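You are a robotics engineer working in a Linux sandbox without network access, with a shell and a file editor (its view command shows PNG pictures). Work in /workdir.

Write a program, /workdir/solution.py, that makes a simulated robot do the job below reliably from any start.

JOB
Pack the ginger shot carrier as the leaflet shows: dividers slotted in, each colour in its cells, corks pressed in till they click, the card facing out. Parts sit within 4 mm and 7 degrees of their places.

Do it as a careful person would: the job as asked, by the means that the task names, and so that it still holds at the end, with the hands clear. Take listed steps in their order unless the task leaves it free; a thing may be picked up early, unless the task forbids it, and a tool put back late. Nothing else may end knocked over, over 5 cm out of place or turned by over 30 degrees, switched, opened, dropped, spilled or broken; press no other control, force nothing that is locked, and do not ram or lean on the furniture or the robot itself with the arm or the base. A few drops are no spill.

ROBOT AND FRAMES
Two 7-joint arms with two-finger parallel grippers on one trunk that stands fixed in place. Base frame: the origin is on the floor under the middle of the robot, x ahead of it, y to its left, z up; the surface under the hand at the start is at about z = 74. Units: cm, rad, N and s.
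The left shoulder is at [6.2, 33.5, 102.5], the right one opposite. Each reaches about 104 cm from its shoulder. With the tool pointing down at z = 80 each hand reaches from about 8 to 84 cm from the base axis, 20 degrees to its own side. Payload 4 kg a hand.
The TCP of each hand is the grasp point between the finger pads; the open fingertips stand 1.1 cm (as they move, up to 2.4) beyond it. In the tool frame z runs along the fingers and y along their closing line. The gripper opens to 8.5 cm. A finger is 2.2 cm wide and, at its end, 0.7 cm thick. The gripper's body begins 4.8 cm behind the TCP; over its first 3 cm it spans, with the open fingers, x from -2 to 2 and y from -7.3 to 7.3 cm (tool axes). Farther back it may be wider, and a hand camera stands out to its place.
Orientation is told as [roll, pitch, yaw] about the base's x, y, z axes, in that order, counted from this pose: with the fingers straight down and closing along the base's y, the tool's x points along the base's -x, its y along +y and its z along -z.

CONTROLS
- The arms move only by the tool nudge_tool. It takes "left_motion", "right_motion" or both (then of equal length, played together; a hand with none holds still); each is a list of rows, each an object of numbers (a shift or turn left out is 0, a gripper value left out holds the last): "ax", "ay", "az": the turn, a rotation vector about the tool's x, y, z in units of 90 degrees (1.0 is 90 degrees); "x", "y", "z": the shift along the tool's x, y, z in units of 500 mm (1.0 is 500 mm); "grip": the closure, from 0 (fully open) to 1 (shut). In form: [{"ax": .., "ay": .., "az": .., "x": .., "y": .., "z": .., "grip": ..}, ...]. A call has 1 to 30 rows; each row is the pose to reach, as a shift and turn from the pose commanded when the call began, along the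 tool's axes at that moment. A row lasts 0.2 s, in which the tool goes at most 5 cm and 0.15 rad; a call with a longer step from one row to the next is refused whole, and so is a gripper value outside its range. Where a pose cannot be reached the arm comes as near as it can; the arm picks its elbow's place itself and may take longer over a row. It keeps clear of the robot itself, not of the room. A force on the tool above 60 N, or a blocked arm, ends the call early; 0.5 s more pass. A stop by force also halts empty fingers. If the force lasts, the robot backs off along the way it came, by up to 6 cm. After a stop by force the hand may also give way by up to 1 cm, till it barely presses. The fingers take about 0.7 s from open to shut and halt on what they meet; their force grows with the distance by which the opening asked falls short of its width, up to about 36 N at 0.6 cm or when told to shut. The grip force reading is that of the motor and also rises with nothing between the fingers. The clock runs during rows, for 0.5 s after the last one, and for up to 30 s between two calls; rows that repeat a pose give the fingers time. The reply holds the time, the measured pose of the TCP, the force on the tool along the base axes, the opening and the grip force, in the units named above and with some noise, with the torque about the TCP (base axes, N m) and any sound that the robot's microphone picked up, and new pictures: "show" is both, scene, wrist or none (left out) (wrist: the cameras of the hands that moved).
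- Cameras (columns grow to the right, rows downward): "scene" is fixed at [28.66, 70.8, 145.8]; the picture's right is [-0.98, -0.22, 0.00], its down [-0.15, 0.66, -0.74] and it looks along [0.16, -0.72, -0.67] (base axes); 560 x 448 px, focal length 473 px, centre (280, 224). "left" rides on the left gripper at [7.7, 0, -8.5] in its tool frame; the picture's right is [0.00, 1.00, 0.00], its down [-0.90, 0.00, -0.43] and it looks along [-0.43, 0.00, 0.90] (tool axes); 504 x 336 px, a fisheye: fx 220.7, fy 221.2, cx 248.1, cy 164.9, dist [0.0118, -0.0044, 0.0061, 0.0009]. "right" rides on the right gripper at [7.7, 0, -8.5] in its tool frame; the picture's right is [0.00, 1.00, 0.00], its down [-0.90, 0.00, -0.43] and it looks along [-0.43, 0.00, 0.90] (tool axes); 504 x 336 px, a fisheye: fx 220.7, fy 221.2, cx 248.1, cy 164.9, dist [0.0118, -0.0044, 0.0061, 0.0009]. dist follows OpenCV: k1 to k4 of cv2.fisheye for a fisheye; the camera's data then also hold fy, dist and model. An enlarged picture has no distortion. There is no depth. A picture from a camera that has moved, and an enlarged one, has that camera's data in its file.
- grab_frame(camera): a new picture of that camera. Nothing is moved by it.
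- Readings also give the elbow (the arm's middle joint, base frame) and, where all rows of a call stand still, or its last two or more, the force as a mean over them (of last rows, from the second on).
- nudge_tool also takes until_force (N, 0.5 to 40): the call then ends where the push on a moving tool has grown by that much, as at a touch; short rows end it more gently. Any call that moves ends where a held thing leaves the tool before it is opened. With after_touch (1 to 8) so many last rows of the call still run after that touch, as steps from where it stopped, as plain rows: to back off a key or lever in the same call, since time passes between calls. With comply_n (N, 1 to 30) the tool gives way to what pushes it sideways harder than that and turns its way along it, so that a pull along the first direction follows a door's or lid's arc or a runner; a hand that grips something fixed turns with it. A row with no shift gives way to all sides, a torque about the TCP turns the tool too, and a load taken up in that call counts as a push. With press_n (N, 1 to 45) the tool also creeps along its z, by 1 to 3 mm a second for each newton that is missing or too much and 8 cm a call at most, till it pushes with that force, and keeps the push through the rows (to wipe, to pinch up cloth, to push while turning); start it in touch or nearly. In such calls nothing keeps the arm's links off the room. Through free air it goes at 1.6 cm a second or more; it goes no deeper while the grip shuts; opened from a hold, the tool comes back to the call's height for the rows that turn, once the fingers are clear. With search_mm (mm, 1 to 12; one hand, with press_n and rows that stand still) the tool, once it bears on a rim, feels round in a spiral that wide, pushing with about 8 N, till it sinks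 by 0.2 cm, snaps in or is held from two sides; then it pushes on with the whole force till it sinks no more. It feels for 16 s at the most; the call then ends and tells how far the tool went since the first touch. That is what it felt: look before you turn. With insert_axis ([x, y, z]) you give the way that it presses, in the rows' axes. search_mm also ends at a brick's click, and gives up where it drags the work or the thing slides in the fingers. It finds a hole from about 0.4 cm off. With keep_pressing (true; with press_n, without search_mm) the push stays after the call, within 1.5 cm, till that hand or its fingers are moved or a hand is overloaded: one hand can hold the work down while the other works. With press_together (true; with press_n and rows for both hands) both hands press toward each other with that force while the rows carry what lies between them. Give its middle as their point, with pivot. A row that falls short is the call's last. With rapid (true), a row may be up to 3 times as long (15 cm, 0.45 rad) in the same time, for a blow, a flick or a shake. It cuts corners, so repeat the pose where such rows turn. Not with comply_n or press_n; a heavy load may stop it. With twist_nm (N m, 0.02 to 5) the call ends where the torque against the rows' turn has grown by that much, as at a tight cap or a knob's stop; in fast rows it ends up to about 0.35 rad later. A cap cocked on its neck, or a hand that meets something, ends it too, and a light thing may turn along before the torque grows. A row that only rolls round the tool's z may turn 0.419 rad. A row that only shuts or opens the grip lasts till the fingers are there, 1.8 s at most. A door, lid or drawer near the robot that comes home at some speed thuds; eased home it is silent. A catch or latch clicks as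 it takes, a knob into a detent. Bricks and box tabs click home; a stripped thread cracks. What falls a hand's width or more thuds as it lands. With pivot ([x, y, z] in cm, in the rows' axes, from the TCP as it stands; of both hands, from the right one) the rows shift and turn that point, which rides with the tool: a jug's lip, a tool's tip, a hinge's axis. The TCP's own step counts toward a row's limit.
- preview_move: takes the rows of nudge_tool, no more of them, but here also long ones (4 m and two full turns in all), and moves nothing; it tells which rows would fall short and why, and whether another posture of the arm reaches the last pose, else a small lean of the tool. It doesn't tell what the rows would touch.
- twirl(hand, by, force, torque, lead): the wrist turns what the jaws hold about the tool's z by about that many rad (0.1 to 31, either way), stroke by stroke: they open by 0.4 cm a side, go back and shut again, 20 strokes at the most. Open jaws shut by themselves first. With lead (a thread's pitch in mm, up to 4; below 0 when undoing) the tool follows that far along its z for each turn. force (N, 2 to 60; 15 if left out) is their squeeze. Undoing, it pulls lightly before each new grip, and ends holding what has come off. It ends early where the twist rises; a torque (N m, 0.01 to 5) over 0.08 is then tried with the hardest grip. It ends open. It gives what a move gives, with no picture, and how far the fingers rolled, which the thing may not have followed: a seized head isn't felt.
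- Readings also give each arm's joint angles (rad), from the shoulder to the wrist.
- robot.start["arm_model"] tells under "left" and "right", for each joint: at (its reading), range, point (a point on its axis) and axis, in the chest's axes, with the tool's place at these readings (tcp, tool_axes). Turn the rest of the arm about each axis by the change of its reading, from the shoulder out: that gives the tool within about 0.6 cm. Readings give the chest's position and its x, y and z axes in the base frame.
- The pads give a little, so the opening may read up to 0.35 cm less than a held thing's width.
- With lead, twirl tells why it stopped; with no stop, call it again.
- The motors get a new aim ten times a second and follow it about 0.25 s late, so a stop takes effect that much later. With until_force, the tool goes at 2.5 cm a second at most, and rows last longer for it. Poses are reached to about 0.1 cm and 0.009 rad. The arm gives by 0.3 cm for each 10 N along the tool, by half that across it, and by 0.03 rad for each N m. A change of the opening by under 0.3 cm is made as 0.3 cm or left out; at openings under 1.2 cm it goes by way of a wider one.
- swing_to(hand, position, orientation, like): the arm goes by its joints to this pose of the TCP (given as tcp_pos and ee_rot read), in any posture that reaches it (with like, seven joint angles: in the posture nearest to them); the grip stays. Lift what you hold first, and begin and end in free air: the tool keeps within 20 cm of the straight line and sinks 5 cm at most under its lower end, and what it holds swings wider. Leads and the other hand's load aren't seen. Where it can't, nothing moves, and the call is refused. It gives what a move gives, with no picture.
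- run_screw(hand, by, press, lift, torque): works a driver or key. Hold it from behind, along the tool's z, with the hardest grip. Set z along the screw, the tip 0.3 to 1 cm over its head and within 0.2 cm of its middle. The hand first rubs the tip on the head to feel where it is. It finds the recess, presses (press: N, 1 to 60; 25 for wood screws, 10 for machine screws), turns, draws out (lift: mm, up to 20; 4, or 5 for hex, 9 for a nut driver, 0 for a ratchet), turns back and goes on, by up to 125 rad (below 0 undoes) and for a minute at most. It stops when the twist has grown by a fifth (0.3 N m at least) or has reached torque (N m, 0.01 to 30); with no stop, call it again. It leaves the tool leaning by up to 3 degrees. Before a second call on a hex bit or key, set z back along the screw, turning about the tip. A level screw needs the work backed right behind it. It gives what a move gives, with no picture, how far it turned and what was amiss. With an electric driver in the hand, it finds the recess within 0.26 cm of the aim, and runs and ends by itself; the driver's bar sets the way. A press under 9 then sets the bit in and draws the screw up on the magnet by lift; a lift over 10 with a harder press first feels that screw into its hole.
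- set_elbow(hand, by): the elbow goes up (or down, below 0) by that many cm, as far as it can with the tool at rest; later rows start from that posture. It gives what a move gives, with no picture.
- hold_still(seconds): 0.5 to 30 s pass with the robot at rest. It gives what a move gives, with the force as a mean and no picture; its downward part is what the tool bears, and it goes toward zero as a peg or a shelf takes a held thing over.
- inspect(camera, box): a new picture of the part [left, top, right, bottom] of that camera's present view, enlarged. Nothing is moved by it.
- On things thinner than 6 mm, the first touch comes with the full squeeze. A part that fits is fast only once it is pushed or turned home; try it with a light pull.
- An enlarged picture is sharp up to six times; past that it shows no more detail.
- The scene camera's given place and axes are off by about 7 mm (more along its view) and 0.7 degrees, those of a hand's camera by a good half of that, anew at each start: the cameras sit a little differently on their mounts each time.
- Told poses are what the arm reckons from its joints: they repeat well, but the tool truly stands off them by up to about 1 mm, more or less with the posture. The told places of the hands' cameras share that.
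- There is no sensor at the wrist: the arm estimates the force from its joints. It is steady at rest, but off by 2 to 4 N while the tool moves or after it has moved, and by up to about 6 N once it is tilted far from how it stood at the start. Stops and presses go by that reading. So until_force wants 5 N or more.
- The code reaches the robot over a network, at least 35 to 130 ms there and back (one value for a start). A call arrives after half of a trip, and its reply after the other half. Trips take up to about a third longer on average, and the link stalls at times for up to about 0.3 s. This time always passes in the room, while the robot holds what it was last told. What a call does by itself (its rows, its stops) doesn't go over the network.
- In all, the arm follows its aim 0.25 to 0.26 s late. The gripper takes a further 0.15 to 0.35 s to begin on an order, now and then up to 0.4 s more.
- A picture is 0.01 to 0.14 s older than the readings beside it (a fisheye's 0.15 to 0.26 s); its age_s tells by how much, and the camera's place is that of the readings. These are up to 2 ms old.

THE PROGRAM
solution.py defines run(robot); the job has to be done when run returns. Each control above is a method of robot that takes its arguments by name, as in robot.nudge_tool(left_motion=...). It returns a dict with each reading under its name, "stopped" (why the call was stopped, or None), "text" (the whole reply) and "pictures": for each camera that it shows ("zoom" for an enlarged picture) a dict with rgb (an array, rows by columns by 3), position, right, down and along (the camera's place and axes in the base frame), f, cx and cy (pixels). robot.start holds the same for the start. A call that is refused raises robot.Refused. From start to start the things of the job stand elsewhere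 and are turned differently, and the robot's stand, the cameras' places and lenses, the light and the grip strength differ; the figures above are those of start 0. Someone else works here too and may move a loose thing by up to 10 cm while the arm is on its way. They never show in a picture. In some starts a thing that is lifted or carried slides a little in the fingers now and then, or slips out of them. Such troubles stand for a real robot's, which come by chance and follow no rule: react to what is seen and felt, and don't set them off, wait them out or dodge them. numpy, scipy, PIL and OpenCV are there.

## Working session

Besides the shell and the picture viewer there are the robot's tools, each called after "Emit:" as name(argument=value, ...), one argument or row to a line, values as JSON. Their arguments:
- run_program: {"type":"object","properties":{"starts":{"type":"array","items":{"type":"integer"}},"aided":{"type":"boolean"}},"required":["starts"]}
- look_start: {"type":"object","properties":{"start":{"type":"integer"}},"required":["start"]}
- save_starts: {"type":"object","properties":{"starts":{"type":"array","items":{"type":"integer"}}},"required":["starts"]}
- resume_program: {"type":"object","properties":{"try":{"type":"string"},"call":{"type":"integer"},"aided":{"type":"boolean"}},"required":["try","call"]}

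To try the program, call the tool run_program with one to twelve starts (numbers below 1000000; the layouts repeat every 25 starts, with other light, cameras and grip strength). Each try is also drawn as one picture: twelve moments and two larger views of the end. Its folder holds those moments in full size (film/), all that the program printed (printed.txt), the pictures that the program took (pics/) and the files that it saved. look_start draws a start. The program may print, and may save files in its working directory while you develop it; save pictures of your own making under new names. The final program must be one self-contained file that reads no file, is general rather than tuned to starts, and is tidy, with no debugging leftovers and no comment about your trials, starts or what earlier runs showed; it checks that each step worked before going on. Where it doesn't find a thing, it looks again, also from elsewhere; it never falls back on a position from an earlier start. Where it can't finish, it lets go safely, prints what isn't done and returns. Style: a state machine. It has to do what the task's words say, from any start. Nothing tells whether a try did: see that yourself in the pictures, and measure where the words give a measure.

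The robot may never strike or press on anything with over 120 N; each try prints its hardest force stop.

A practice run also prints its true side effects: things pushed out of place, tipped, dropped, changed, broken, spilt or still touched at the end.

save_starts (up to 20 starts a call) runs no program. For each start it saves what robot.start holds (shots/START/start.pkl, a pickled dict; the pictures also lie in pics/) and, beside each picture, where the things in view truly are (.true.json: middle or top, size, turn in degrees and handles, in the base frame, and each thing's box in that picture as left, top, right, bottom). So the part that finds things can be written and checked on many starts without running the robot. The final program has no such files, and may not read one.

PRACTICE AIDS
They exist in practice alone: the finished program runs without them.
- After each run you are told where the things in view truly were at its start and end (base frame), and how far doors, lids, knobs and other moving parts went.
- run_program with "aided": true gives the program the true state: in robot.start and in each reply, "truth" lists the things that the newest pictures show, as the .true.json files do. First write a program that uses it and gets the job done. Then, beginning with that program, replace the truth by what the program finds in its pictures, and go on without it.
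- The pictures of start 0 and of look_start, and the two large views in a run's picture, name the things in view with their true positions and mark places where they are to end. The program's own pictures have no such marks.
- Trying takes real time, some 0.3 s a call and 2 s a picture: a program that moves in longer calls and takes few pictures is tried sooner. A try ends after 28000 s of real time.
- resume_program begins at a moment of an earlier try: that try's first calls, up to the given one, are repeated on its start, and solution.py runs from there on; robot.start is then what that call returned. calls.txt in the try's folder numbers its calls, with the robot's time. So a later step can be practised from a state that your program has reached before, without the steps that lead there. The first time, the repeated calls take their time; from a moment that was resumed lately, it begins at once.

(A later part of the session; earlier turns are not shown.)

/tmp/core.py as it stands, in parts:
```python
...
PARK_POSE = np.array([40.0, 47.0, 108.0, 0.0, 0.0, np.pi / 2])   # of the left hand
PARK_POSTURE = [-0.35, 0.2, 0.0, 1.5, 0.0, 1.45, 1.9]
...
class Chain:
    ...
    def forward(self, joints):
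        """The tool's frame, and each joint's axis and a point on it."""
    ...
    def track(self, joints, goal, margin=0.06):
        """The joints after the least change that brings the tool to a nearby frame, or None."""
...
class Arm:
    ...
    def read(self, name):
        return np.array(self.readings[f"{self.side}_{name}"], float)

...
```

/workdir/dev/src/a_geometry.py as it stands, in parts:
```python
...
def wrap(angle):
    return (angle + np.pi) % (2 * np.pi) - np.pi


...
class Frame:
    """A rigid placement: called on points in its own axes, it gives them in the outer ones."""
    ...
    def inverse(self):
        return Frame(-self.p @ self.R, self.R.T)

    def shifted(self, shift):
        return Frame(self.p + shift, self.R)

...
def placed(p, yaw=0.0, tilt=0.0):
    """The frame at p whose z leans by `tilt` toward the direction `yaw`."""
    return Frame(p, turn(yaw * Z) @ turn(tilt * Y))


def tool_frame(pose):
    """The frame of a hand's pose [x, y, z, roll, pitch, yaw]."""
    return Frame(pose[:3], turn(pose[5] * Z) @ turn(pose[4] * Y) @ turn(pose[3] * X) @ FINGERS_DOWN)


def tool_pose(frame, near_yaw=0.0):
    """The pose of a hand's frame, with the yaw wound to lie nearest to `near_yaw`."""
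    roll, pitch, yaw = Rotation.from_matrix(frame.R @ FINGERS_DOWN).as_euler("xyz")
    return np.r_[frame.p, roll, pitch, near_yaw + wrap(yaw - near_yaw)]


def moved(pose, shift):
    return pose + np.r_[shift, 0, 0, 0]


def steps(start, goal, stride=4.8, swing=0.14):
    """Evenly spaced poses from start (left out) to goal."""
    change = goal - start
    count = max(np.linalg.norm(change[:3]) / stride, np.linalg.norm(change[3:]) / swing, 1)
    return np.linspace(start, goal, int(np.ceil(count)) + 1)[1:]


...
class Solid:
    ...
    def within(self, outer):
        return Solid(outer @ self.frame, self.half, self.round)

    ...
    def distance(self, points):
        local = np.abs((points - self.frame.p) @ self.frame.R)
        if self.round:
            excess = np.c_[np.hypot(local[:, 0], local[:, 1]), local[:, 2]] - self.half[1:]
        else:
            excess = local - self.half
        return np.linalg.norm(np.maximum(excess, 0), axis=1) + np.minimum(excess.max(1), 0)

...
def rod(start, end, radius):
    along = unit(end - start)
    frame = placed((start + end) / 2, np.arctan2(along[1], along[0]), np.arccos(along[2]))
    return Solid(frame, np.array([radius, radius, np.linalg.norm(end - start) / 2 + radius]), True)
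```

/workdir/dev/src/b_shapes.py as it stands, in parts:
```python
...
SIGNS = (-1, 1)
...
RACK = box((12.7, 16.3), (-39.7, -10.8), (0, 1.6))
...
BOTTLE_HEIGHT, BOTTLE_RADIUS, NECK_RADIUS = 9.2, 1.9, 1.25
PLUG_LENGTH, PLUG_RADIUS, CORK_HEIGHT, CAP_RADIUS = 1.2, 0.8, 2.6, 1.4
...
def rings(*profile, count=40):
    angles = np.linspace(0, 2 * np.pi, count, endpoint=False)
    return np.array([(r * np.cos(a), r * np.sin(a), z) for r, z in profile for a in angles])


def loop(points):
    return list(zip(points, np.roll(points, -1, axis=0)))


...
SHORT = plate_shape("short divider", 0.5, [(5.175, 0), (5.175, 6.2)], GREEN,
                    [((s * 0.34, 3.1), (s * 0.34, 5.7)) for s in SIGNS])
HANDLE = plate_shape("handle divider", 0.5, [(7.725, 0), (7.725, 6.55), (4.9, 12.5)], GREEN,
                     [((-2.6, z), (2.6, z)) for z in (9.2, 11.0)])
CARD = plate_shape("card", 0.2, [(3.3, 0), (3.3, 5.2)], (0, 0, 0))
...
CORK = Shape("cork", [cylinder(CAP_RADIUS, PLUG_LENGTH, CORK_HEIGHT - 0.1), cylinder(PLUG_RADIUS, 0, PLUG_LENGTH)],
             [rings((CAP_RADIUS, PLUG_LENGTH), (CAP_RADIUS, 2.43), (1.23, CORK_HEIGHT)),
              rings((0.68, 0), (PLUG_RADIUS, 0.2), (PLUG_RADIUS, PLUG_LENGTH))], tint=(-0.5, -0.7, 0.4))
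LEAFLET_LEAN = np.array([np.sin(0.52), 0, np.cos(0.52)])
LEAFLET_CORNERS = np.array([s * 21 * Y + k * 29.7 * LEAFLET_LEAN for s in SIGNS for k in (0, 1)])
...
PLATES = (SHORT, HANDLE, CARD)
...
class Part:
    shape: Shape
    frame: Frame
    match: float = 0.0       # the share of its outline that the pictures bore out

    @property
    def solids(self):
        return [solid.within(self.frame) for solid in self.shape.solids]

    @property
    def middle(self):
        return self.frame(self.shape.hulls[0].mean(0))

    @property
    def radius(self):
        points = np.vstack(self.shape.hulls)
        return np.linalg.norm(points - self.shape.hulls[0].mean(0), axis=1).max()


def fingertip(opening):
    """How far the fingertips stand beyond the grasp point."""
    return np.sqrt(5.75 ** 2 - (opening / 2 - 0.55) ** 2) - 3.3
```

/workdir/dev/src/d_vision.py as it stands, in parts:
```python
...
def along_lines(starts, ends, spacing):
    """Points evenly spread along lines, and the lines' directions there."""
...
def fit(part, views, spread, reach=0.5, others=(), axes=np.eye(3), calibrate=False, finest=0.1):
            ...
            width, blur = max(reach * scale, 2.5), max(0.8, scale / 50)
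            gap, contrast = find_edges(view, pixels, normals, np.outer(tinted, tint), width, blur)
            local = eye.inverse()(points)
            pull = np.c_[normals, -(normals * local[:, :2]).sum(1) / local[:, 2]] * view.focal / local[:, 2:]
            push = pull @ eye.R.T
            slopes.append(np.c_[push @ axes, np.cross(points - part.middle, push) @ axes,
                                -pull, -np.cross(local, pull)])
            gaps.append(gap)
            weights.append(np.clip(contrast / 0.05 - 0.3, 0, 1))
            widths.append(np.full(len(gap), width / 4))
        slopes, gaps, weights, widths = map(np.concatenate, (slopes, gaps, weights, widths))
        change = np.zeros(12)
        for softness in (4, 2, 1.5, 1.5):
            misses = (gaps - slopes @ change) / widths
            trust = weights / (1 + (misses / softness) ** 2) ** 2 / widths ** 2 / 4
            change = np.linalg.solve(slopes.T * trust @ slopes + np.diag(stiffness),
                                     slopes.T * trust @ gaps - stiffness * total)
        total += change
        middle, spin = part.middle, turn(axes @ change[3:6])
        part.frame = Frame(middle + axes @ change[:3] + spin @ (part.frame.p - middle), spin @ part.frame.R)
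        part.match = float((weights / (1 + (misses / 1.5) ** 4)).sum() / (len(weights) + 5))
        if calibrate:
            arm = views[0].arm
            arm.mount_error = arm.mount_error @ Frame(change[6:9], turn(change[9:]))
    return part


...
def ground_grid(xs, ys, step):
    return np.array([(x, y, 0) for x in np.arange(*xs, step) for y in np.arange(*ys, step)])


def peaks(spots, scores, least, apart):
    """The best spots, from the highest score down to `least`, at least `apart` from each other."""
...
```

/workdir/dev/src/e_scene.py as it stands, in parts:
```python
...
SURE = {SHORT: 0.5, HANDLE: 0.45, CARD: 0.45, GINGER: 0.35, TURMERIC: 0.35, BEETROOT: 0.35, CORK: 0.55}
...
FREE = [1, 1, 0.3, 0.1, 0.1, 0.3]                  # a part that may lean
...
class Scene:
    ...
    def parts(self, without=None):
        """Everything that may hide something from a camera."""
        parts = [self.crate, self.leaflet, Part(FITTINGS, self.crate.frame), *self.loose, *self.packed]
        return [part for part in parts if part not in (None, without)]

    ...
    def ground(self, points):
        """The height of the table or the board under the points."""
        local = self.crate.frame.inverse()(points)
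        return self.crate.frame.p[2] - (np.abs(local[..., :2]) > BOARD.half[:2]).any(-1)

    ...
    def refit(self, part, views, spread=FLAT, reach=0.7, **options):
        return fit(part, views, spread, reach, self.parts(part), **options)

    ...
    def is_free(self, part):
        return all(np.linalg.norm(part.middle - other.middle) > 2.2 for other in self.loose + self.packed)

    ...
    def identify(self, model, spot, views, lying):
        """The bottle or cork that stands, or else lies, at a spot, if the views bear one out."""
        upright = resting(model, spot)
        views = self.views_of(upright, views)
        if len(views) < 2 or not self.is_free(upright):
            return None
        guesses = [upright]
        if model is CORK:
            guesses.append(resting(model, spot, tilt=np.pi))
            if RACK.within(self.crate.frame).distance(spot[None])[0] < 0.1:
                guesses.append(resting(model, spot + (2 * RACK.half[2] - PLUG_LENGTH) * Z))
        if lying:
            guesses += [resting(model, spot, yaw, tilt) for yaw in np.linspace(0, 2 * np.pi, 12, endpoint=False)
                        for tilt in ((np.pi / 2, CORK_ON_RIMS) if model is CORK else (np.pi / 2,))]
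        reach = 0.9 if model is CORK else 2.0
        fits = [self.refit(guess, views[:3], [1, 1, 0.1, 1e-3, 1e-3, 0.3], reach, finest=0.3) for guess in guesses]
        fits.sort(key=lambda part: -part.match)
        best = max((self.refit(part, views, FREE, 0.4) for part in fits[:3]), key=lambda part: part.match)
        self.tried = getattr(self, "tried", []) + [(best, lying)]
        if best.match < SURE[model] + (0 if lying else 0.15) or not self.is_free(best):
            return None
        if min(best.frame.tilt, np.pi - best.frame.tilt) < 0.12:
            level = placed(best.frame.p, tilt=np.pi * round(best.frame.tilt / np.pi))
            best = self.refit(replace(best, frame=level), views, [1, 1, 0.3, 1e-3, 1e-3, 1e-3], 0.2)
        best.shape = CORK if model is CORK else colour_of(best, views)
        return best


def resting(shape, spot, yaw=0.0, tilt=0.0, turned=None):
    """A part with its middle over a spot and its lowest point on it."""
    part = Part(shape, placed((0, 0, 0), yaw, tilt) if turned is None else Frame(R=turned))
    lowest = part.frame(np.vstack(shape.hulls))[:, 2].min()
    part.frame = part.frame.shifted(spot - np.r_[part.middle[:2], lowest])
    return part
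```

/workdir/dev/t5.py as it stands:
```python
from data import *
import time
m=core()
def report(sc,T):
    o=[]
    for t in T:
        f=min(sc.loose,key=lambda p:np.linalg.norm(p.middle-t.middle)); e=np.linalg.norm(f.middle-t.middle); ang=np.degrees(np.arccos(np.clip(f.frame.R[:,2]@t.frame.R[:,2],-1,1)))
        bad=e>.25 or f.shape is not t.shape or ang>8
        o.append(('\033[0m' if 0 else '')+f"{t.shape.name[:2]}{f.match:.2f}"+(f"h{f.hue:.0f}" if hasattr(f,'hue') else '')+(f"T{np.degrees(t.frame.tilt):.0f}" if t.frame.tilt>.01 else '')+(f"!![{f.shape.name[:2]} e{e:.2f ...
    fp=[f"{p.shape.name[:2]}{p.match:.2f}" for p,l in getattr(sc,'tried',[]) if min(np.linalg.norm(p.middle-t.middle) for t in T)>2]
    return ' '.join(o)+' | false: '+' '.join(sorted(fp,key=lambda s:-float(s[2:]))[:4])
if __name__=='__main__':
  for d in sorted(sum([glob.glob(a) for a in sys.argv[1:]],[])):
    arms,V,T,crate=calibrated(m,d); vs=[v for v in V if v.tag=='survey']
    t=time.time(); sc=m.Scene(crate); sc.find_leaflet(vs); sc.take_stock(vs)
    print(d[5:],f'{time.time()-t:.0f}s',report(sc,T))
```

```bash
cd /workdir/dev/src
cat > f_plan.py <<'E'

# ---------------------------------------------------------------------------- planning

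STEEPEST = 1.0            # the most that a hand leans near the table
HOVER = 6.0               # how far above its grasp a hand stops to look
BESIDE_CAMERA = (0.0, np.pi)


def hand_balls(opening):
    """Balls (x, y, z, radius) in the tool's frame that cover the hand, the bulky parts with room to spare."""
    tip, half = fingertip(opening), opening / 2
    finger = [(x, half + out, tip - up, radius) for up, out, radius, width in (
        (0.35, 0.35, 0.36, 0.8), (1.0, 0.42, 0.43, 0.75), (1.8, 0.55, 0.56, 0.6), (2.6, 0.7, 0.7, 0.5),
        (3.4, 0.8, 0.8, 0.4), (4.3, 1.6, 1.0, 0.5), (5.2, 2.2, 1.05, 0.7), (5.2, 0.6, 1.0, 1.0))
        for x in (-width, 0, width)]
    finger += [(x, y, z, 1.3) for x in (-0.8, 0.8) for z in (-4.6, -6.2, -7.8)
               for y in (1.0, 3.0, 5.0 + opening / 7.5)]
    body = [(0, 0, z, 4.3) for z in range(-11, -18, -3)] + [(0, 0, z, 5.5) for z in range(-22, -35, -4)]
    body += [(8.2, 0, -9.9, 2.4), (5.5, 0, -11.5, 2.2)] + [(-4.6, y, z, 1.9) for y in (-1, 1) for z in (-9.3, -11.7)]
    body += [(x, y, -15.4, 2.6) for x in (4.5, 6.8) for y in (-3.2, 0, 3.2)]
    return np.array(finger + [(x, -y, z, r) for x, y, z, r in finger] + body)


def held_balls(shape, hold):
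    """Points on a held part, as balls in the tool's frame."""
    points = np.vstack([along_lines(hull, np.roll(hull, -1, axis=0), 1.5)[0] for hull in shape.hulls])
    return np.c_[hold(points), np.zeros(len(points))]


def clearance(balls, poses, solids, enough=3.0):
    """The least gap between the solids and the balls, which ride on the tool through the poses."""
    centres = np.vstack([tool_frame(pose)(balls[:, :3]) for pose in poses])
    return gap_between(centres, np.tile(balls[:, 3], len(poses)), solids, enough)


def gap_between(centres, radii, solids, enough=3.0):
    for solid in solids:
        near = np.linalg.norm(centres - solid.frame.p, axis=1) - radii < np.linalg.norm(solid.half) + enough
        if near.any():
            enough = min(enough, (solid.distance(centres[near]) - radii[near]).min())
    return enough


@dataclass
class Grasp:
    hold: Frame           # the part's frame in the tool's
    pose: np.ndarray
    width: float
    opening: float
    cost: float

    @property
    def release(self):
        return min(self.opening, self.width + 0.9)


@dataclass
class Plan:
    arm: Arm
    part: Part
    grasp: Grasp
    goal: Frame           # where the part is to be let go
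    goal_yaw: float       # of the hand, with its winding
    packs: bool           # whether the goal is the part's place in the crate


def signed_tilt(frame, yaw):
    """How far a frame's z leans toward the direction `yaw`."""
    return np.arctan2(frame.R[:2, 2] @ (np.cos(yaw), np.sin(yaw)), frame.R[2, 2])


def grasps(part, ground, pitches):
    """Ways to take a part with the fingers closing level: plates by their faces, the others across their axis."""
    frame, axis = part.frame, part.frame.R[:, 2]
    if part.shape in PLATES:
        yaws = frame.yaw + np.array([-np.pi / 2, np.pi / 2])
        top, width = part.shape.hulls[0].max(0)[2], 2 * part.shape.hulls[0].max(0)[0]
        depth, best, shifts = {SHORT: (2.2, 0, (0, -1.5, 1.5, 3, -3)), HANDLE: (2.2, -1.5, (-1.5, -3, 0, 3)),
                               CARD: (0.9, 0, (0, -1.5, 1.5))}[part.shape]
        holds = [(frame((0, 0, top)), shift, depth, width, width + spare, abs(shift - best) / 3 + 0.3 * (spare < 1))
                 for shift in shifts for spare in (1.6, 0.9)]
    else:
        standing = abs(axis[2]) > 0.995
        yaws = (np.linspace(0, 2 * np.pi, 24, endpoint=False) if standing
                else np.arctan2(axis[1], axis[0]) + np.array([0, np.pi]))
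        height, depth, width = ((1.9, 0.65, 2 * CAP_RADIUS) if part.shape is CORK
                                else (8.5, 0.9, 2 * NECK_RADIUS) if axis[2] > 0.9 and max(map(abs, pitches)) < 0.1
                                else (8.8, 0.7, 2 * NECK_RADIUS) if axis[2] > 0.9 else (4.2, 0.9, 2 * BOTTLE_RADIUS))
        holds = [(frame(height * Z), 0, depth, width, width + spare, 0.3 * (spare < 1)) for spare in (1.6, 0.9)]
    for yaw, pitch, (contact, shift, depth, width, opening, cost) in itertools.product(yaws, pitches, holds):
        pose = np.r_[contact, 0, pitch, yaw]
        tool = tool_frame(pose).R
        pose[:3] += shift * np.array([np.cos(yaw), np.sin(yaw), 0]) + (depth - fingertip(width)) * tool[:, 2]
        pose[2] += max(0, ground + 0.22 - (contact[2] - depth * np.cos(pitch) - 1.1 * abs(np.sin(pitch))))
        yield Grasp(tool_frame(pose).inverse() @ frame, pose, width, opening, cost + abs(pitch))


class Planner:
    """Finds grasps and routes that keep the hand and the arm clear of the scene."""

    def __init__(self, arms):
        self.arms, self.scene = arms, None
        self.robot_solids = {arm: [] for arm in arms}
        for arm in arms:
            parked = PARK_POSE * arm.mirror
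            _, _, points = arm.chain.forward(np.array(PARK_POSTURE))
            column = rod(points[1] - 30 * Z, points[1], 6.5)
            body = [rod(points[1], points[3], 9), rod(points[3], points[5], 9), rod(points[5], parked[:3] + 8 * Z, 11)]
            for other in arms:
                self.robot_solids[other] += [column] + body * (other is not arm)

    def solids(self, arm, without=None):
        return self.robot_solids[arm] + (self.scene.solids(without) if self.scene else [])

    def route(self, start, goal, balls, solids):
        """Waypoints straight up, across at the least height that is clear, and straight down."""
        if np.linalg.norm((goal - start)[:2]) < 1.5 and np.abs(goal - start)[3:].max() < 0.15:
            return [goal]
        for height in max(start[2], goal[2]) + np.arange(0, 26, 2.0):
            up, over = moved(start, (height - start[2]) * Z), moved(goal, (height - goal[2]) * Z)
            if clearance(balls, [up, *steps(up, over, 2.0)], solids, 1.3) > 1.2:
                return [up] * (height > start[2]) + [over] + [goal] * (height > goal[2])
        return None

    def follow(self, arm, joints, waypoints, solids):
        """The arm's joints at the end of the waypoints; None if it can't follow them or its forearm isn't clear."""
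        forearm = []
        for start, goal in zip(waypoints, waypoints[1:]):
            for pose in steps(start, goal, 7.0, 0.25):
                joints = arm.chain.track(joints, tool_frame(pose))
                if joints is None:
                    return None
                forearm.append(np.linspace(*arm.chain.forward(joints)[2][[3, 5]], 5))
        centres = np.vstack(forearm)
        return joints if gap_between(centres, np.full(len(centres), 6.0), solids, 1.0) > 0 else None

    def travel(self, arm, start, joints, goal, balls, solids, beyond=()):
        """Waypoints to a pose, in whichever winding of the wrist gets there and on by the shifts `beyond`."""
        change = wrap(goal[5] - start[5])
        for yaw in start[5] + np.array([change, change - 2 * np.pi * np.sign(change)]):
            if abs(joints[6] - arm.mirror[5] * (yaw - start[5])) > 4.2:
                continue
            wound = np.r_[goal[:5], yaw]
            waypoints = self.route(start, wound, balls, solids)
            if waypoints is None:
                continue
            end = self.follow(arm, joints, [start, *waypoints, *(moved(wound, shift) for shift in beyond)], solids)
            if end is not None:
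                return waypoints, end
        return None, None

    def clear_grasps(self, arm, part, pitches, yaw_now):
        """The grasps that the hand can come down to, the best first."""
        solids, rated = self.solids(arm, part), []
        solids = [solid for solid in solids if solid.distance(part.middle[None])[0] < 45]
        for grasp in grasps(part, float(self.scene.ground(part.middle)), pitches):
            balls = hand_balls(grasp.opening)
            gap = clearance(balls, [grasp.pose], solids, 1.5)
            if gap > 0.12:
                grasp.cost += 0.4 * (1.5 - gap) ** 2 + 0.05 * abs(wrap(grasp.pose[5] - yaw_now))
                rated.append(grasp)
        for grasp in sorted(rated, key=lambda grasp: grasp.cost):
            way_down = [moved(grasp.pose, height * Z) for height in np.arange(1, 14, 1.5)]
            if clearance(hand_balls(grasp.opening), way_down, solids, 0.2) > 0.12:
                yield grasp

    def reach(self, arm, start, joints, grasp):
        """The grasp as the wrist winds to it, and the joints there; None if it is out of reach."""
        waypoints, joints = self.travel(arm, start, joints, moved(grasp.pose, HOVER * Z),
                                        hand_balls(grasp.opening), self.solids(arm), [-HOVER * Z])
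        return waypoints and (replace(grasp, pose=np.r_[grasp.pose[:5], waypoints[-1][5]]), joints)

    def deliver(self, arm, part, grasp, joints, goal, rise):
        """The hand's pose and the joints with the part at a goal; None if there is no clear way."""
        solids = self.solids(arm, part)
        pose = tool_pose(goal @ grasp.hold.inverse())
        way_down = [moved(pose, height * Z) for height in np.arange(0, rise + 8, 1.5)]
        if clearance(hand_balls(grasp.release), way_down, solids, 0.2) < 0.05:
            return None
        balls = np.vstack([hand_balls(grasp.width), held_balls(part.shape, grasp.hold)])
        waypoints, joints = self.travel(arm, grasp.pose, joints, moved(pose, rise * Z), balls, solids,
                                        [-rise * Z, 4 * Z])
        return waypoints and (moved(waypoints[-1], (4 - rise) * Z), joints)

    def packing(self, arm, part, place):
        """A plan that takes a standing part to its place in the crate."""
        target = self.scene.crate.frame @ place.frame
        for pitches in ((0,), (-0.3, 0.3, -0.55, 0.55)):
            for grasp in itertools.islice(self.clear_grasps(arm, part, pitches, arm.aim[5]), 14):
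                reached = self.reach(arm, arm.aim, arm.joints, grasp)
                if not reached:
                    continue
                grasp, joints = reached
                if part.shape in PLATES:
                    goals = [target] + [target @ placed((0, 0, 0), np.pi)] * (part.shape is not CARD)
                    goals.sort(key=lambda goal: abs(wrap(goal.yaw - part.frame.yaw)))
                else:
                    outward = self.scene.crate.frame.yaw + np.pi * (place.frame.p[0] > 0)
                    goals = [Frame(target.p, self.righted(grasp, yaw, 0.0)[0]) for yaw in (outward, outward + np.pi)]
                for goal in goals:
                    if end := self.deliver(arm, part, grasp, joints, goal, place.rise):
                        return Plan(arm, part, grasp, goal, end[0][5], True)
        return None

    @staticmethod
    def righted(grasp, yaw, tilt):
        """A held part's axes with the hand at a yaw and pitched till the part has that tilt; and that pitch."""
        now = signed_tilt(tool_frame(grasp.pose) @ grasp.hold, grasp.pose[5])
        pitch = min((grasp.pose[4] + wrap(s * tilt - now) for s in SIGNS), key=abs)
        return tool_frame(np.array([0, 0, 0, 0, pitch, yaw])).R @ grasp.hold.R, pitch

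    def free_spots(self, arm, part, away_from=None):
        """Spots on the board with room round them and handy for the arm, the best first."""
        scene = self.scene
        spots = scene.crate.frame(ground_grid((-15, 11), (-36, 37), 2.0))
        room = np.min([solid.distance(spots + 0.7 * Z) for other in scene.parts(part) for solid in other.solids]
                      + [RACK.within(scene.crate.frame).distance(spots)], axis=0)
        if away_from is not None:
            room = np.minimum(room, np.linalg.norm((spots - away_from)[:, :2], axis=1) - 6)
        span = np.linalg.norm((spots - arm.chain.points[1])[:, :2], axis=1)
        scores = (np.minimum(room, 11) - 0.4 * np.maximum(np.abs(span - 44) - 6, 0)
                  - 0.08 * np.linalg.norm(spots - part.middle, axis=1))
        scores[room < part.radius * (part.frame.tilt > 0.5) + 3.5] = -np.inf
        return [spots[i] for i in itertools.islice(peaks(spots, scores, -99, 5.0), 8)]

    def setting_down(self, arm, part, tilt, away_from=None):
        """A plan that sets a bottle or cork on a free spot with the given tilt, from where it can be taken on."""
        spots = self.free_spots(arm, part, away_from)
        for grasp in itertools.islice(self.turning_grasps(arm, part, tilt, arm.aim[5]), 8):
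            reached = self.reach(arm, arm.aim, arm.joints, grasp)
            if not reached:
                continue
            grasp, joints = reached
            for spot, change in itertools.product(spots, sorted(np.arange(-5, 7) * np.pi / 6, key=abs)):
                laid = resting(part.shape, spot + 0.05 * Z, turned=self.righted(grasp, grasp.pose[5] + change, tilt)[0])
                end = self.deliver(arm, part, grasp, joints, laid.frame, 2.0)
                if end and (tilt < 0.1 or self.can_turn(arm, part, laid, *end)):
                    return Plan(arm, part, grasp, laid.frame, end[0][5], False)
        return None

    def turning_grasps(self, arm, part, tilt, yaw_now):
        """The clear grasps from which the hand can bring a part to a tilt without leaning too far."""
        half = abs(part.frame.tilt - tilt) / 2
        pitches = sorted({round(s * half + extra, 2) for s in SIGNS for extra in (0, -0.2, 0.2, -0.45, 0.45)})
        rated = [(max(abs(grasp.pose[4]), abs(self.righted(grasp, 0, tilt)[1])), grasp) for grasp in
                 self.clear_grasps(arm, part, [pitch for pitch in pitches if abs(pitch) <= STEEPEST], yaw_now)]
        rated.sort(key=lambda pair: 3 * pair[0] + pair[1].cost - abs(pair[1].pose[4]))
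        return [grasp for lean, grasp in rated if lean <= STEEPEST]

    def can_turn(self, arm, part, laid, pose, joints):
        """Whether the part, once it lies so, can be taken for its next turn toward upright."""
        kept, part.frame = part.frame, laid.frame
        options = self.turning_grasps(arm, part, next_tilt(part), pose[5])[:3]
        possible = any(self.reach(arm, pose, joints, grasp) for grasp in options)
        part.frame = kept
        return possible


def next_tilt(part):
    """An upside-down part is first laid on its side; any other is stood up at once."""
    return np.pi / 2 if part.frame.tilt > 2.0 else 0.0

E
python3 - <<'E'
s=open('d_vision.py').read()
s=s.replace("""        part.match = float((weights / (1 + (misses / 1.5) ** 4)).sum() / (len(weights) + 5))
""","""        borne_out = (weights / (1 + (misses / 1.5) ** 4)).sum()
        part.match, part.evidence = borne_out / (len(weights) + 5), borne_out - 0.35 * len(weights)
""").replace("weights.append(np.clip(contrast / 0.05 - 0.3, 0, 1))","weights.append(contrast ** 2 / (contrast ** 2 + 0.06 ** 2))")
open('d_vision.py','w').write(s)
s=open('b_shapes.py').read()
s=s.replace("""    match: float = 0.0       # the share of its outline that the pictures bore out
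""","""    match: float = 0.0       # the share of its lines that the pictures bore out
    evidence: float = 0.0    # how many of their points were borne out, less a toll for each
    studied: bool = False    # whether it has been seen from close by
""").replace("""(PLUG_RADIUS, PLUG_LENGTH))], tint=(-0.5, -0.7, 0.4))""","""(PLUG_RADIUS, PLUG_LENGTH))],
             loop(rings((1.23, CORK_HEIGHT), count=24)), (-0.5, -0.7, 0.4))""").replace("""    @property
    def radius(self):""","""    @property
    def lowest(self):
        return self.frame(np.vstack(self.shape.hulls))[:, 2].min()

    @property
    def radius(self):""")
open('b_shapes.py','w').write(s)
s=open('e_scene.py').read()
a=s.index("        reach = 0.9 if model is CORK"); b=s.index("        if min(best.frame.tilt")
s=s[:a]+'''        reach = 0.9 if model is CORK else 2.0
        rough = [self.refit(guess, views[:3], [1, 1, 1e-3, 1e-3, 1e-3, 0.3], reach, finest=0.3) for guess in guesses]
        rough.sort(key=lambda part: -part.evidence)
        fits = [self.refit(part, views, FREE, 0.4) for part in rough[:4]]
        fits = [part for part, guess in zip(fits, rough) if abs(part.lowest - guess.lowest) < 0.45]
        best = max(fits, key=lambda part: part.evidence, default=None)
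        if best: self.tried = getattr(self, "tried", []) + [(best, lying)]
        if not best or best.match < SURE[model] + (0 if lying else 0.15) or not self.is_free(best):
            return None
        if not lying and best.frame.tilt > 0.12:
            return None
'''+s[b:]
s=s.replace('''    lowest = part.frame(np.vstack(shape.hulls))[:, 2].min()
    part.frame = part.frame.shifted(spot - np.r_[part.middle[:2], lowest])''','''    part.frame = part.frame.shifted(spot - np.r_[part.middle[:2], part.lowest])''')
open('e_scene.py','w').write(s)
E
cd /workdir;python3 dev/t5.py 'runs/014_*'
```

```text
014_start0 12s sh0.64 sh0.82 ha0.68 gi0.60h47 gi0.54h47 tu0.60h30 tu0.54h30 be0.58h1 be0.54h10 ca0.60 co0.82 co0.79 co0.94T180 co0.80 co0.84T90 co0.72T180 | false: co0.45 co0.43 co0.43 co0.40
014_start16 8s sh0.87 sh0.80 ha0.83 gi0.63h48 gi0.72h47 tu0.59h30 tu0.63h29 be0.49h1 be0.62h-3 ca0.59 co0.81 co0.82 co0.86 co0.85 co0.88 co0.93T180 | false: co0.49 co0.44 co0.40 co0.39
014_start19 15s sh0.83 sh0.84 ha0.82 gi0.63h44!![tu e0.16 a0 @[27. -5.]] gi0.60h-3!![be e15.27 a0 @[28. 26.]] tu0.89T90!![co e9.40 a90 @[ 51. -57.]] tu0.63h31 be0.60h-3 be0.60h2 ca0.65 co0.83 co0.89 co0.84 co0.89 co0.87 co0.89 | false: tu0.68 tu0.68 tu0.68 tu0.68
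014_start5 10s sh0.87 sh0.76 ha0.79 gi0.63h50 gi0.55h48 tu0.68h37T90!![tu e2.30 a177 @[ 37. -51.]] tu0.56h32 be0.56h1 be0.58h-6 ca0.56 co0.85 co0.83 co0.80 co0.93T180 co0.84 co0.81T90 | false: tu0.68 co0.57 co0.50 tu0.48
```

```bash
cd /workdir/dev && wc -l src/*.py *.py && cat src/a_geometry.py src/b_shapes.py
```

```text
  142 src/a_geometry.py
  140 src/b_shapes.py
  162 src/c_arm.py
  209 src/d_vision.py
  173 src/e_scene.py
  262 src/f_plan.py
   59 base0.py
   40 collect.py
   43 crate0.py
   43 crate1.py
   55 data.py
   43 fit0.py
   16 geo.py
   39 meas.py
   21 meas2.py
   11 meas3.py
   11 mm.py
   17 mont.py
   34 rec.py
   18 rect.py
   14 t1.py
   12 t2.py
   16 t3.py
   27 t4.py
   16 t5.py
   16 tab.py
 1639 total
"""Pack the ginger shot carrier: dividers, bottles, corks, card, in the leaflet's order.

The file has five layers: geometry, the parts' shapes, the arms, vision, planning.
The state machine `Packer` at the end drives them. Lengths are in cm, angles in rad.
"""
import enum
import itertools
from dataclasses import dataclass, field, replace

import cv2
import numpy as np
from scipy import ndimage
from scipy.spatial.transform import Rotation

# ---------------------------------------------------------------------------- geometry

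X, Y, Z = np.eye(3)
FINGERS_DOWN = np.diag([-1.0, 1.0, -1.0])


def unit(vectors):
    return vectors / (np.linalg.norm(vectors, axis=-1, keepdims=True) + 1e-12)


def wrap(angle):
    return (angle + np.pi) % (2 * np.pi) - np.pi


def turn(rotation_vector):
    return cv2.Rodrigues(np.asarray(rotation_vector, float))[0]


def turn_vector(matrix):
    return Rotation.from_matrix(matrix).as_rotvec()


class Frame:
    """A rigid placement: called on points in its own axes, it gives them in the outer ones."""

    def __init__(self, p=(0, 0, 0), R=np.eye(3)):
        self.p, self.R = np.array(p, float), R

    def __call__(self, points):
        return np.asarray(points, float) @ self.R.T + self.p

    def __matmul__(self, other):
        return Frame(self(other.p), self.R @ other.R)

    def inverse(self):
        return Frame(-self.p @ self.R, self.R.T)

    def shifted(self, shift):
        return Frame(self.p + shift, self.R)

    @property
    def yaw(self):
        return np.arctan2(-self.R[0, 1], self.R[1, 1])

    @property
    def tilt(self):
        return np.arccos(np.clip(self.R[2, 2], -1, 1))


def placed(p, yaw=0.0, tilt=0.0):
    """The frame at p whose z leans by `tilt` toward the direction `yaw`."""
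    return Frame(p, turn(yaw * Z) @ turn(tilt * Y))


def tool_frame(pose):
    """The frame of a hand's pose [x, y, z, roll, pitch, yaw]."""
    return Frame(pose[:3], turn(pose[5] * Z) @ turn(pose[4] * Y) @ turn(pose[3] * X) @ FINGERS_DOWN)


def tool_pose(frame, near_yaw=0.0):
    """The pose of a hand's frame, with the yaw wound to lie nearest to `near_yaw`."""
    roll, pitch, yaw = Rotation.from_matrix(frame.R @ FINGERS_DOWN).as_euler("xyz")
    return np.r_[frame.p, roll, pitch, near_yaw + wrap(yaw - near_yaw)]


def moved(pose, shift):
    return pose + np.r_[shift, 0, 0, 0]


def steps(start, goal, stride=4.8, swing=0.14):
    """Evenly spaced poses from start (left out) to goal."""
    change = goal - start
    count = max(np.linalg.norm(change[:3]) / stride, np.linalg.norm(change[3:]) / swing, 1)
    return np.linspace(start, goal, int(np.ceil(count)) + 1)[1:]


@dataclass
class Solid:
    """A box, or a cylinder about its z, with the given half sizes."""
    frame: Frame
    half: np.ndarray
    round: bool = False

    def within(self, outer):
        return Solid(outer @ self.frame, self.half, self.round)

    @property
    def corners(self):
        return self.frame(np.array(list(itertools.product((-1, 1), repeat=3))) * self.half)

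    def distance(self, points):
        local = np.abs((points - self.frame.p) @ self.frame.R)
        if self.round:
            excess = np.c_[np.hypot(local[:, 0], local[:, 1]), local[:, 2]] - self.half[1:]
        else:
            excess = local - self.half
        return np.linalg.norm(np.maximum(excess, 0), axis=1) + np.minimum(excess.max(1), 0)

    def hides(self, points, eye, skin=0.03):
        """Which of the points lie behind this solid, seen from the eye."""
        start = (points - self.frame.p) @ self.frame.R
        ray = (eye - points) @ self.frame.R + 1e-9
        half = self.half - skin
        low, high = (-half - start) / ray, (half - start) / ray
        enter, leave = np.minimum(low, high).max(1), np.maximum(low, high).min(1)
        if self.round:
            square = (ray[:, :2] ** 2).sum(1)
            middle = -(ray[:, :2] * start[:, :2]).sum(1) / square
            spare = middle ** 2 - ((start[:, :2] ** 2).sum(1) - half[0] ** 2) / square
            reach = np.sqrt(np.maximum(spare, 0))
            enter, leave = np.maximum(enter, middle - reach), np.minimum(leave, middle + reach)
        return (enter < leave) & (leave > 0) & (enter < 1)


def box(xs, ys, zs):
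    spans = np.array([xs, ys, zs], float)
    return Solid(Frame(spans.mean(1)), np.abs(spans[:, 1] - spans[:, 0]) / 2)


def cylinder(radius, low, high):
    return Solid(Frame((0, 0, (low + high) / 2)), np.array([radius, radius, (high - low) / 2]), True)


def rod(start, end, radius):
    along = unit(end - start)
    frame = placed((start + end) / 2, np.arctan2(along[1], along[0]), np.arccos(along[2]))
    return Solid(frame, np.array([radius, radius, np.linalg.norm(end - start) / 2 + radius]), True)


# ---------------------------------------------------------------------------- shapes
# Every shape has its origin in the middle of its foot, with z up. A plate's length runs
# along its y. The crate's axes are those of the whole kit: its card holder faces -x.

SIGNS = (-1, 1)
CRATE_X, CRATE_Y, CRATE_TOP, CRATE_FLOOR = 5.75, 8.3, 5.6, 0.6
INNER_X, INNER_Y, SLOT_DEPTH, SLOT_HALF = 4.85, 7.4, 0.4, 0.33
CELL = 5.1
HOLDER_X, HOLDER_LEDGE, HOLDER_TOP = -5.95, 2.0, 4.67
BOARD = box((-19, 19), (-41, 41), (-1, 0))
TABLE = box((-22, 48), (-60, 60), (-6, -1))
RACK = box((12.7, 16.3), (-39.7, -10.8), (0, 1.6))
STANDS = [box((x - 0.9, x + 0.9), (y - half, y + half), (0, 1.3))
          for x, y, half in ((5, 19, 3.05), (5, 33, 3.05), (14, 26, 5.1), (14.5, 0, 2.5))]
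BOTTLE_HEIGHT, BOTTLE_RADIUS, NECK_RADIUS = 9.2, 1.9, 1.25
PLUG_LENGTH, PLUG_RADIUS, CORK_HEIGHT, CAP_RADIUS = 1.2, 0.8, 2.6, 1.4


@dataclass(eq=False)
class Shape:
    name: str
    solids: list                                  # what it fills
    hulls: list                                   # point sets whose outlines show; the first is tinted
    edges: list = field(default_factory=list)     # lines that show where they aren't hidden
    tint: tuple = (0, 0, 0)                       # weights of log R, G, B that set it off from wood


def rings(*profile, count=40):
    angles = np.linspace(0, 2 * np.pi, count, endpoint=False)
    return np.array([(r * np.cos(a), r * np.sin(a), z) for r, z in profile for a in angles])


def loop(points):
    return list(zip(points, np.roll(points, -1, axis=0)))


def plate_shape(name, thickness, side, tint, inner=()):
    """A plate whose outline is `side`, (y, z) from foot to top, and its mirror image."""
    outline = list(side) + [(-y, z) for y, z in reversed(side)]
    faces = [np.array([(s * thickness / 2, y, z) for y, z in outline]) for s in SIGNS]
    edges = loop(faces[0]) + loop(faces[1]) + list(zip(*faces))
    edges += [np.array([(s * thickness / 2, *a), (s * thickness / 2, *b)]) for a, b in inner for s in SIGNS]
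    solids = []
    for (y0, z0), (y1, z1) in zip(side, side[1:]):
        tiers = 1 if y0 == y1 else 4
        for k in range(tiers):
            half = y0 + (y1 - y0) * (k + 1) / tiers
            solids.append(box((-thickness / 2, thickness / 2), (-half, half),
                              (z0 + (z1 - z0) * k / tiers, z0 + (z1 - z0) * (k + 1) / tiers)))
    return Shape(name, solids, [np.vstack(faces)], edges, tint)


def crate_shape():
    def corners(x, y, z):
        return np.array([(x, y, z), (-x, y, z), (-x, -y, z), (x, -y, z)])

    top, back_x, back_y = CRATE_TOP, INNER_X + SLOT_DEPTH, INNER_Y + SLOT_DEPTH
    rim, foot = corners(CRATE_X, CRATE_Y, top), corners(CRATE_X, CRATE_Y, 0)
    edges = loop(rim)
    solids = [box((-CRATE_X, CRATE_X), (-CRATE_Y, CRATE_Y), (0, CRATE_FLOOR))]
    cuts_y = [-INNER_Y] + [s * CELL / 2 + t * SLOT_HALF for s in SIGNS for t in SIGNS] + [INNER_Y]
    cuts_x = [-INNER_X, -SLOT_HALF, SLOT_HALF, INNER_X]
    for s in SIGNS:
        solids += [box((s * back_x, s * CRATE_X), (-CRATE_Y, CRATE_Y), (0, top)),
                   box((-CRATE_X, CRATE_X), (s * back_y, s * CRATE_Y), (0, top))]
        for a, b in zip(cuts_y[::2], cuts_y[1::2]):
            solids.append(box((s * INNER_X, s * CRATE_X), (a, b), (0, top)))
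            edges.append(((s * INNER_X, a, top), (s * INNER_X, b, top)))
        for a, b in zip(cuts_x[::2], cuts_x[1::2]):
            solids.append(box((a, b), (s * INNER_Y, s * CRATE_Y), (0, top)))
            edges.append(((a, s * INNER_Y, top), (b, s * INNER_Y, top)))
        for y in cuts_y[1:-1]:
            edges += [((s * INNER_X, y, top), end) for end in ((s * INNER_X, y, 1), (s * back_x, y, top))]
        for x in cuts_x[1:-1]:
            edges += [((x, s * INNER_Y, top), end) for end in ((x, s * INNER_Y, 1), (x, s * back_y, top))]
    return Shape("crate", solids, [np.vstack([rim, foot])], edges)


def bottle_shape(name, tint):
    solids = [cylinder(BOTTLE_RADIUS, 0, 5.9), cylinder(1.6, 5.9, 6.9), cylinder(NECK_RADIUS, 6.9, BOTTLE_HEIGHT)]
    hulls = [rings((1.7, 0), (1.85, 0.3), (1.85, 5.8), (1.2, 7.5)),
             rings((NECK_RADIUS, 7.7), (NECK_RADIUS, BOTTLE_HEIGHT))]
    return Shape(name, solids, hulls, loop(rings((0.96, BOTTLE_HEIGHT), count=24)), tint)


GREEN = (-1, 1, 0.3)
CRATE = crate_shape()
SHORT = plate_shape("short divider", 0.5, [(5.175, 0), (5.175, 6.2)], GREEN,
                    [((s * 0.34, 3.1), (s * 0.34, 5.7)) for s in SIGNS])
HANDLE = plate_shape("handle divider", 0.5, [(7.725, 0), (7.725, 6.55), (4.9, 12.5)], GREEN,
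                     [((-2.6, z), (2.6, z)) for z in (9.2, 11.0)])
CARD = plate_shape("card", 0.2, [(3.3, 0), (3.3, 5.2)], (0, 0, 0))
GINGER = bottle_shape("ginger bottle", (-0.5, 1.5, -1))
TURMERIC = bottle_shape("turmeric bottle", (0.3, 0.7, -1))
BEETROOT = bottle_shape("beetroot bottle", (0.7, -1.7, 0.7))
CORK = Shape("cork", [cylinder(CAP_RADIUS, PLUG_LENGTH, CORK_HEIGHT - 0.1), cylinder(PLUG_RADIUS, 0, PLUG_LENGTH)],
             [rings((CAP_RADIUS, PLUG_LENGTH), (CAP_RADIUS, 2.43), (1.23, CORK_HEIGHT)),
              rings((0.68, 0), (PLUG_RADIUS, 0.2), (PLUG_RADIUS, PLUG_LENGTH))],
             loop(rings((1.23, CORK_HEIGHT), count=24)), (-0.5, -0.7, 0.4))
LEAFLET_LEAN = np.array([np.sin(0.52), 0, np.cos(0.52)])
LEAFLET_CORNERS = np.array([s * 21 * Y + k * 29.7 * LEAFLET_LEAN for s in SIGNS for k in (0, 1)])
LEAFLET = Shape("leaflet", [Solid(placed(14.85 * LEAFLET_LEAN + 0.2 * X, tilt=0.52), np.array([0.3, 21, 14.85])),
                            box((3, 19), (-21, 21), (0, 5)), box((8, 19), (-21, 21), (0, 14))],
                [LEAFLET_CORNERS], tint=(-0.5, 0, 1))
FITTINGS = Shape("stands", STANDS, [stand.corners for stand in STANDS])
BOTTLES = (GINGER, TURMERIC, BEETROOT)
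PLATES = (SHORT, HANDLE, CARD)


@dataclass(eq=False)
class Part:
    shape: Shape
    frame: Frame
    match: float = 0.0       # the share of its lines that the pictures bore out
    evidence: float = 0.0    # how many of their points were borne out, less a toll for each
    studied: bool = False    # whether it has been seen from close by

    @property
    def solids(self):
        return [solid.within(self.frame) for solid in self.shape.solids]

    @property
    def middle(self):
        return self.frame(self.shape.hulls[0].mean(0))

    @property
    def lowest(self):
        return self.frame(np.vstack(self.shape.hulls))[:, 2].min()

    @property
    def radius(self):
        points = np.vstack(self.shape.hulls)
        return np.linalg.norm(points - self.shape.hulls[0].mean(0), axis=1).max()


def fingertip(opening):
    """How far the fingertips stand beyond the grasp point."""
    return np.sqrt(5.75 ** 2 - (opening / 2 - 0.55) ** 2) - 3.3
```

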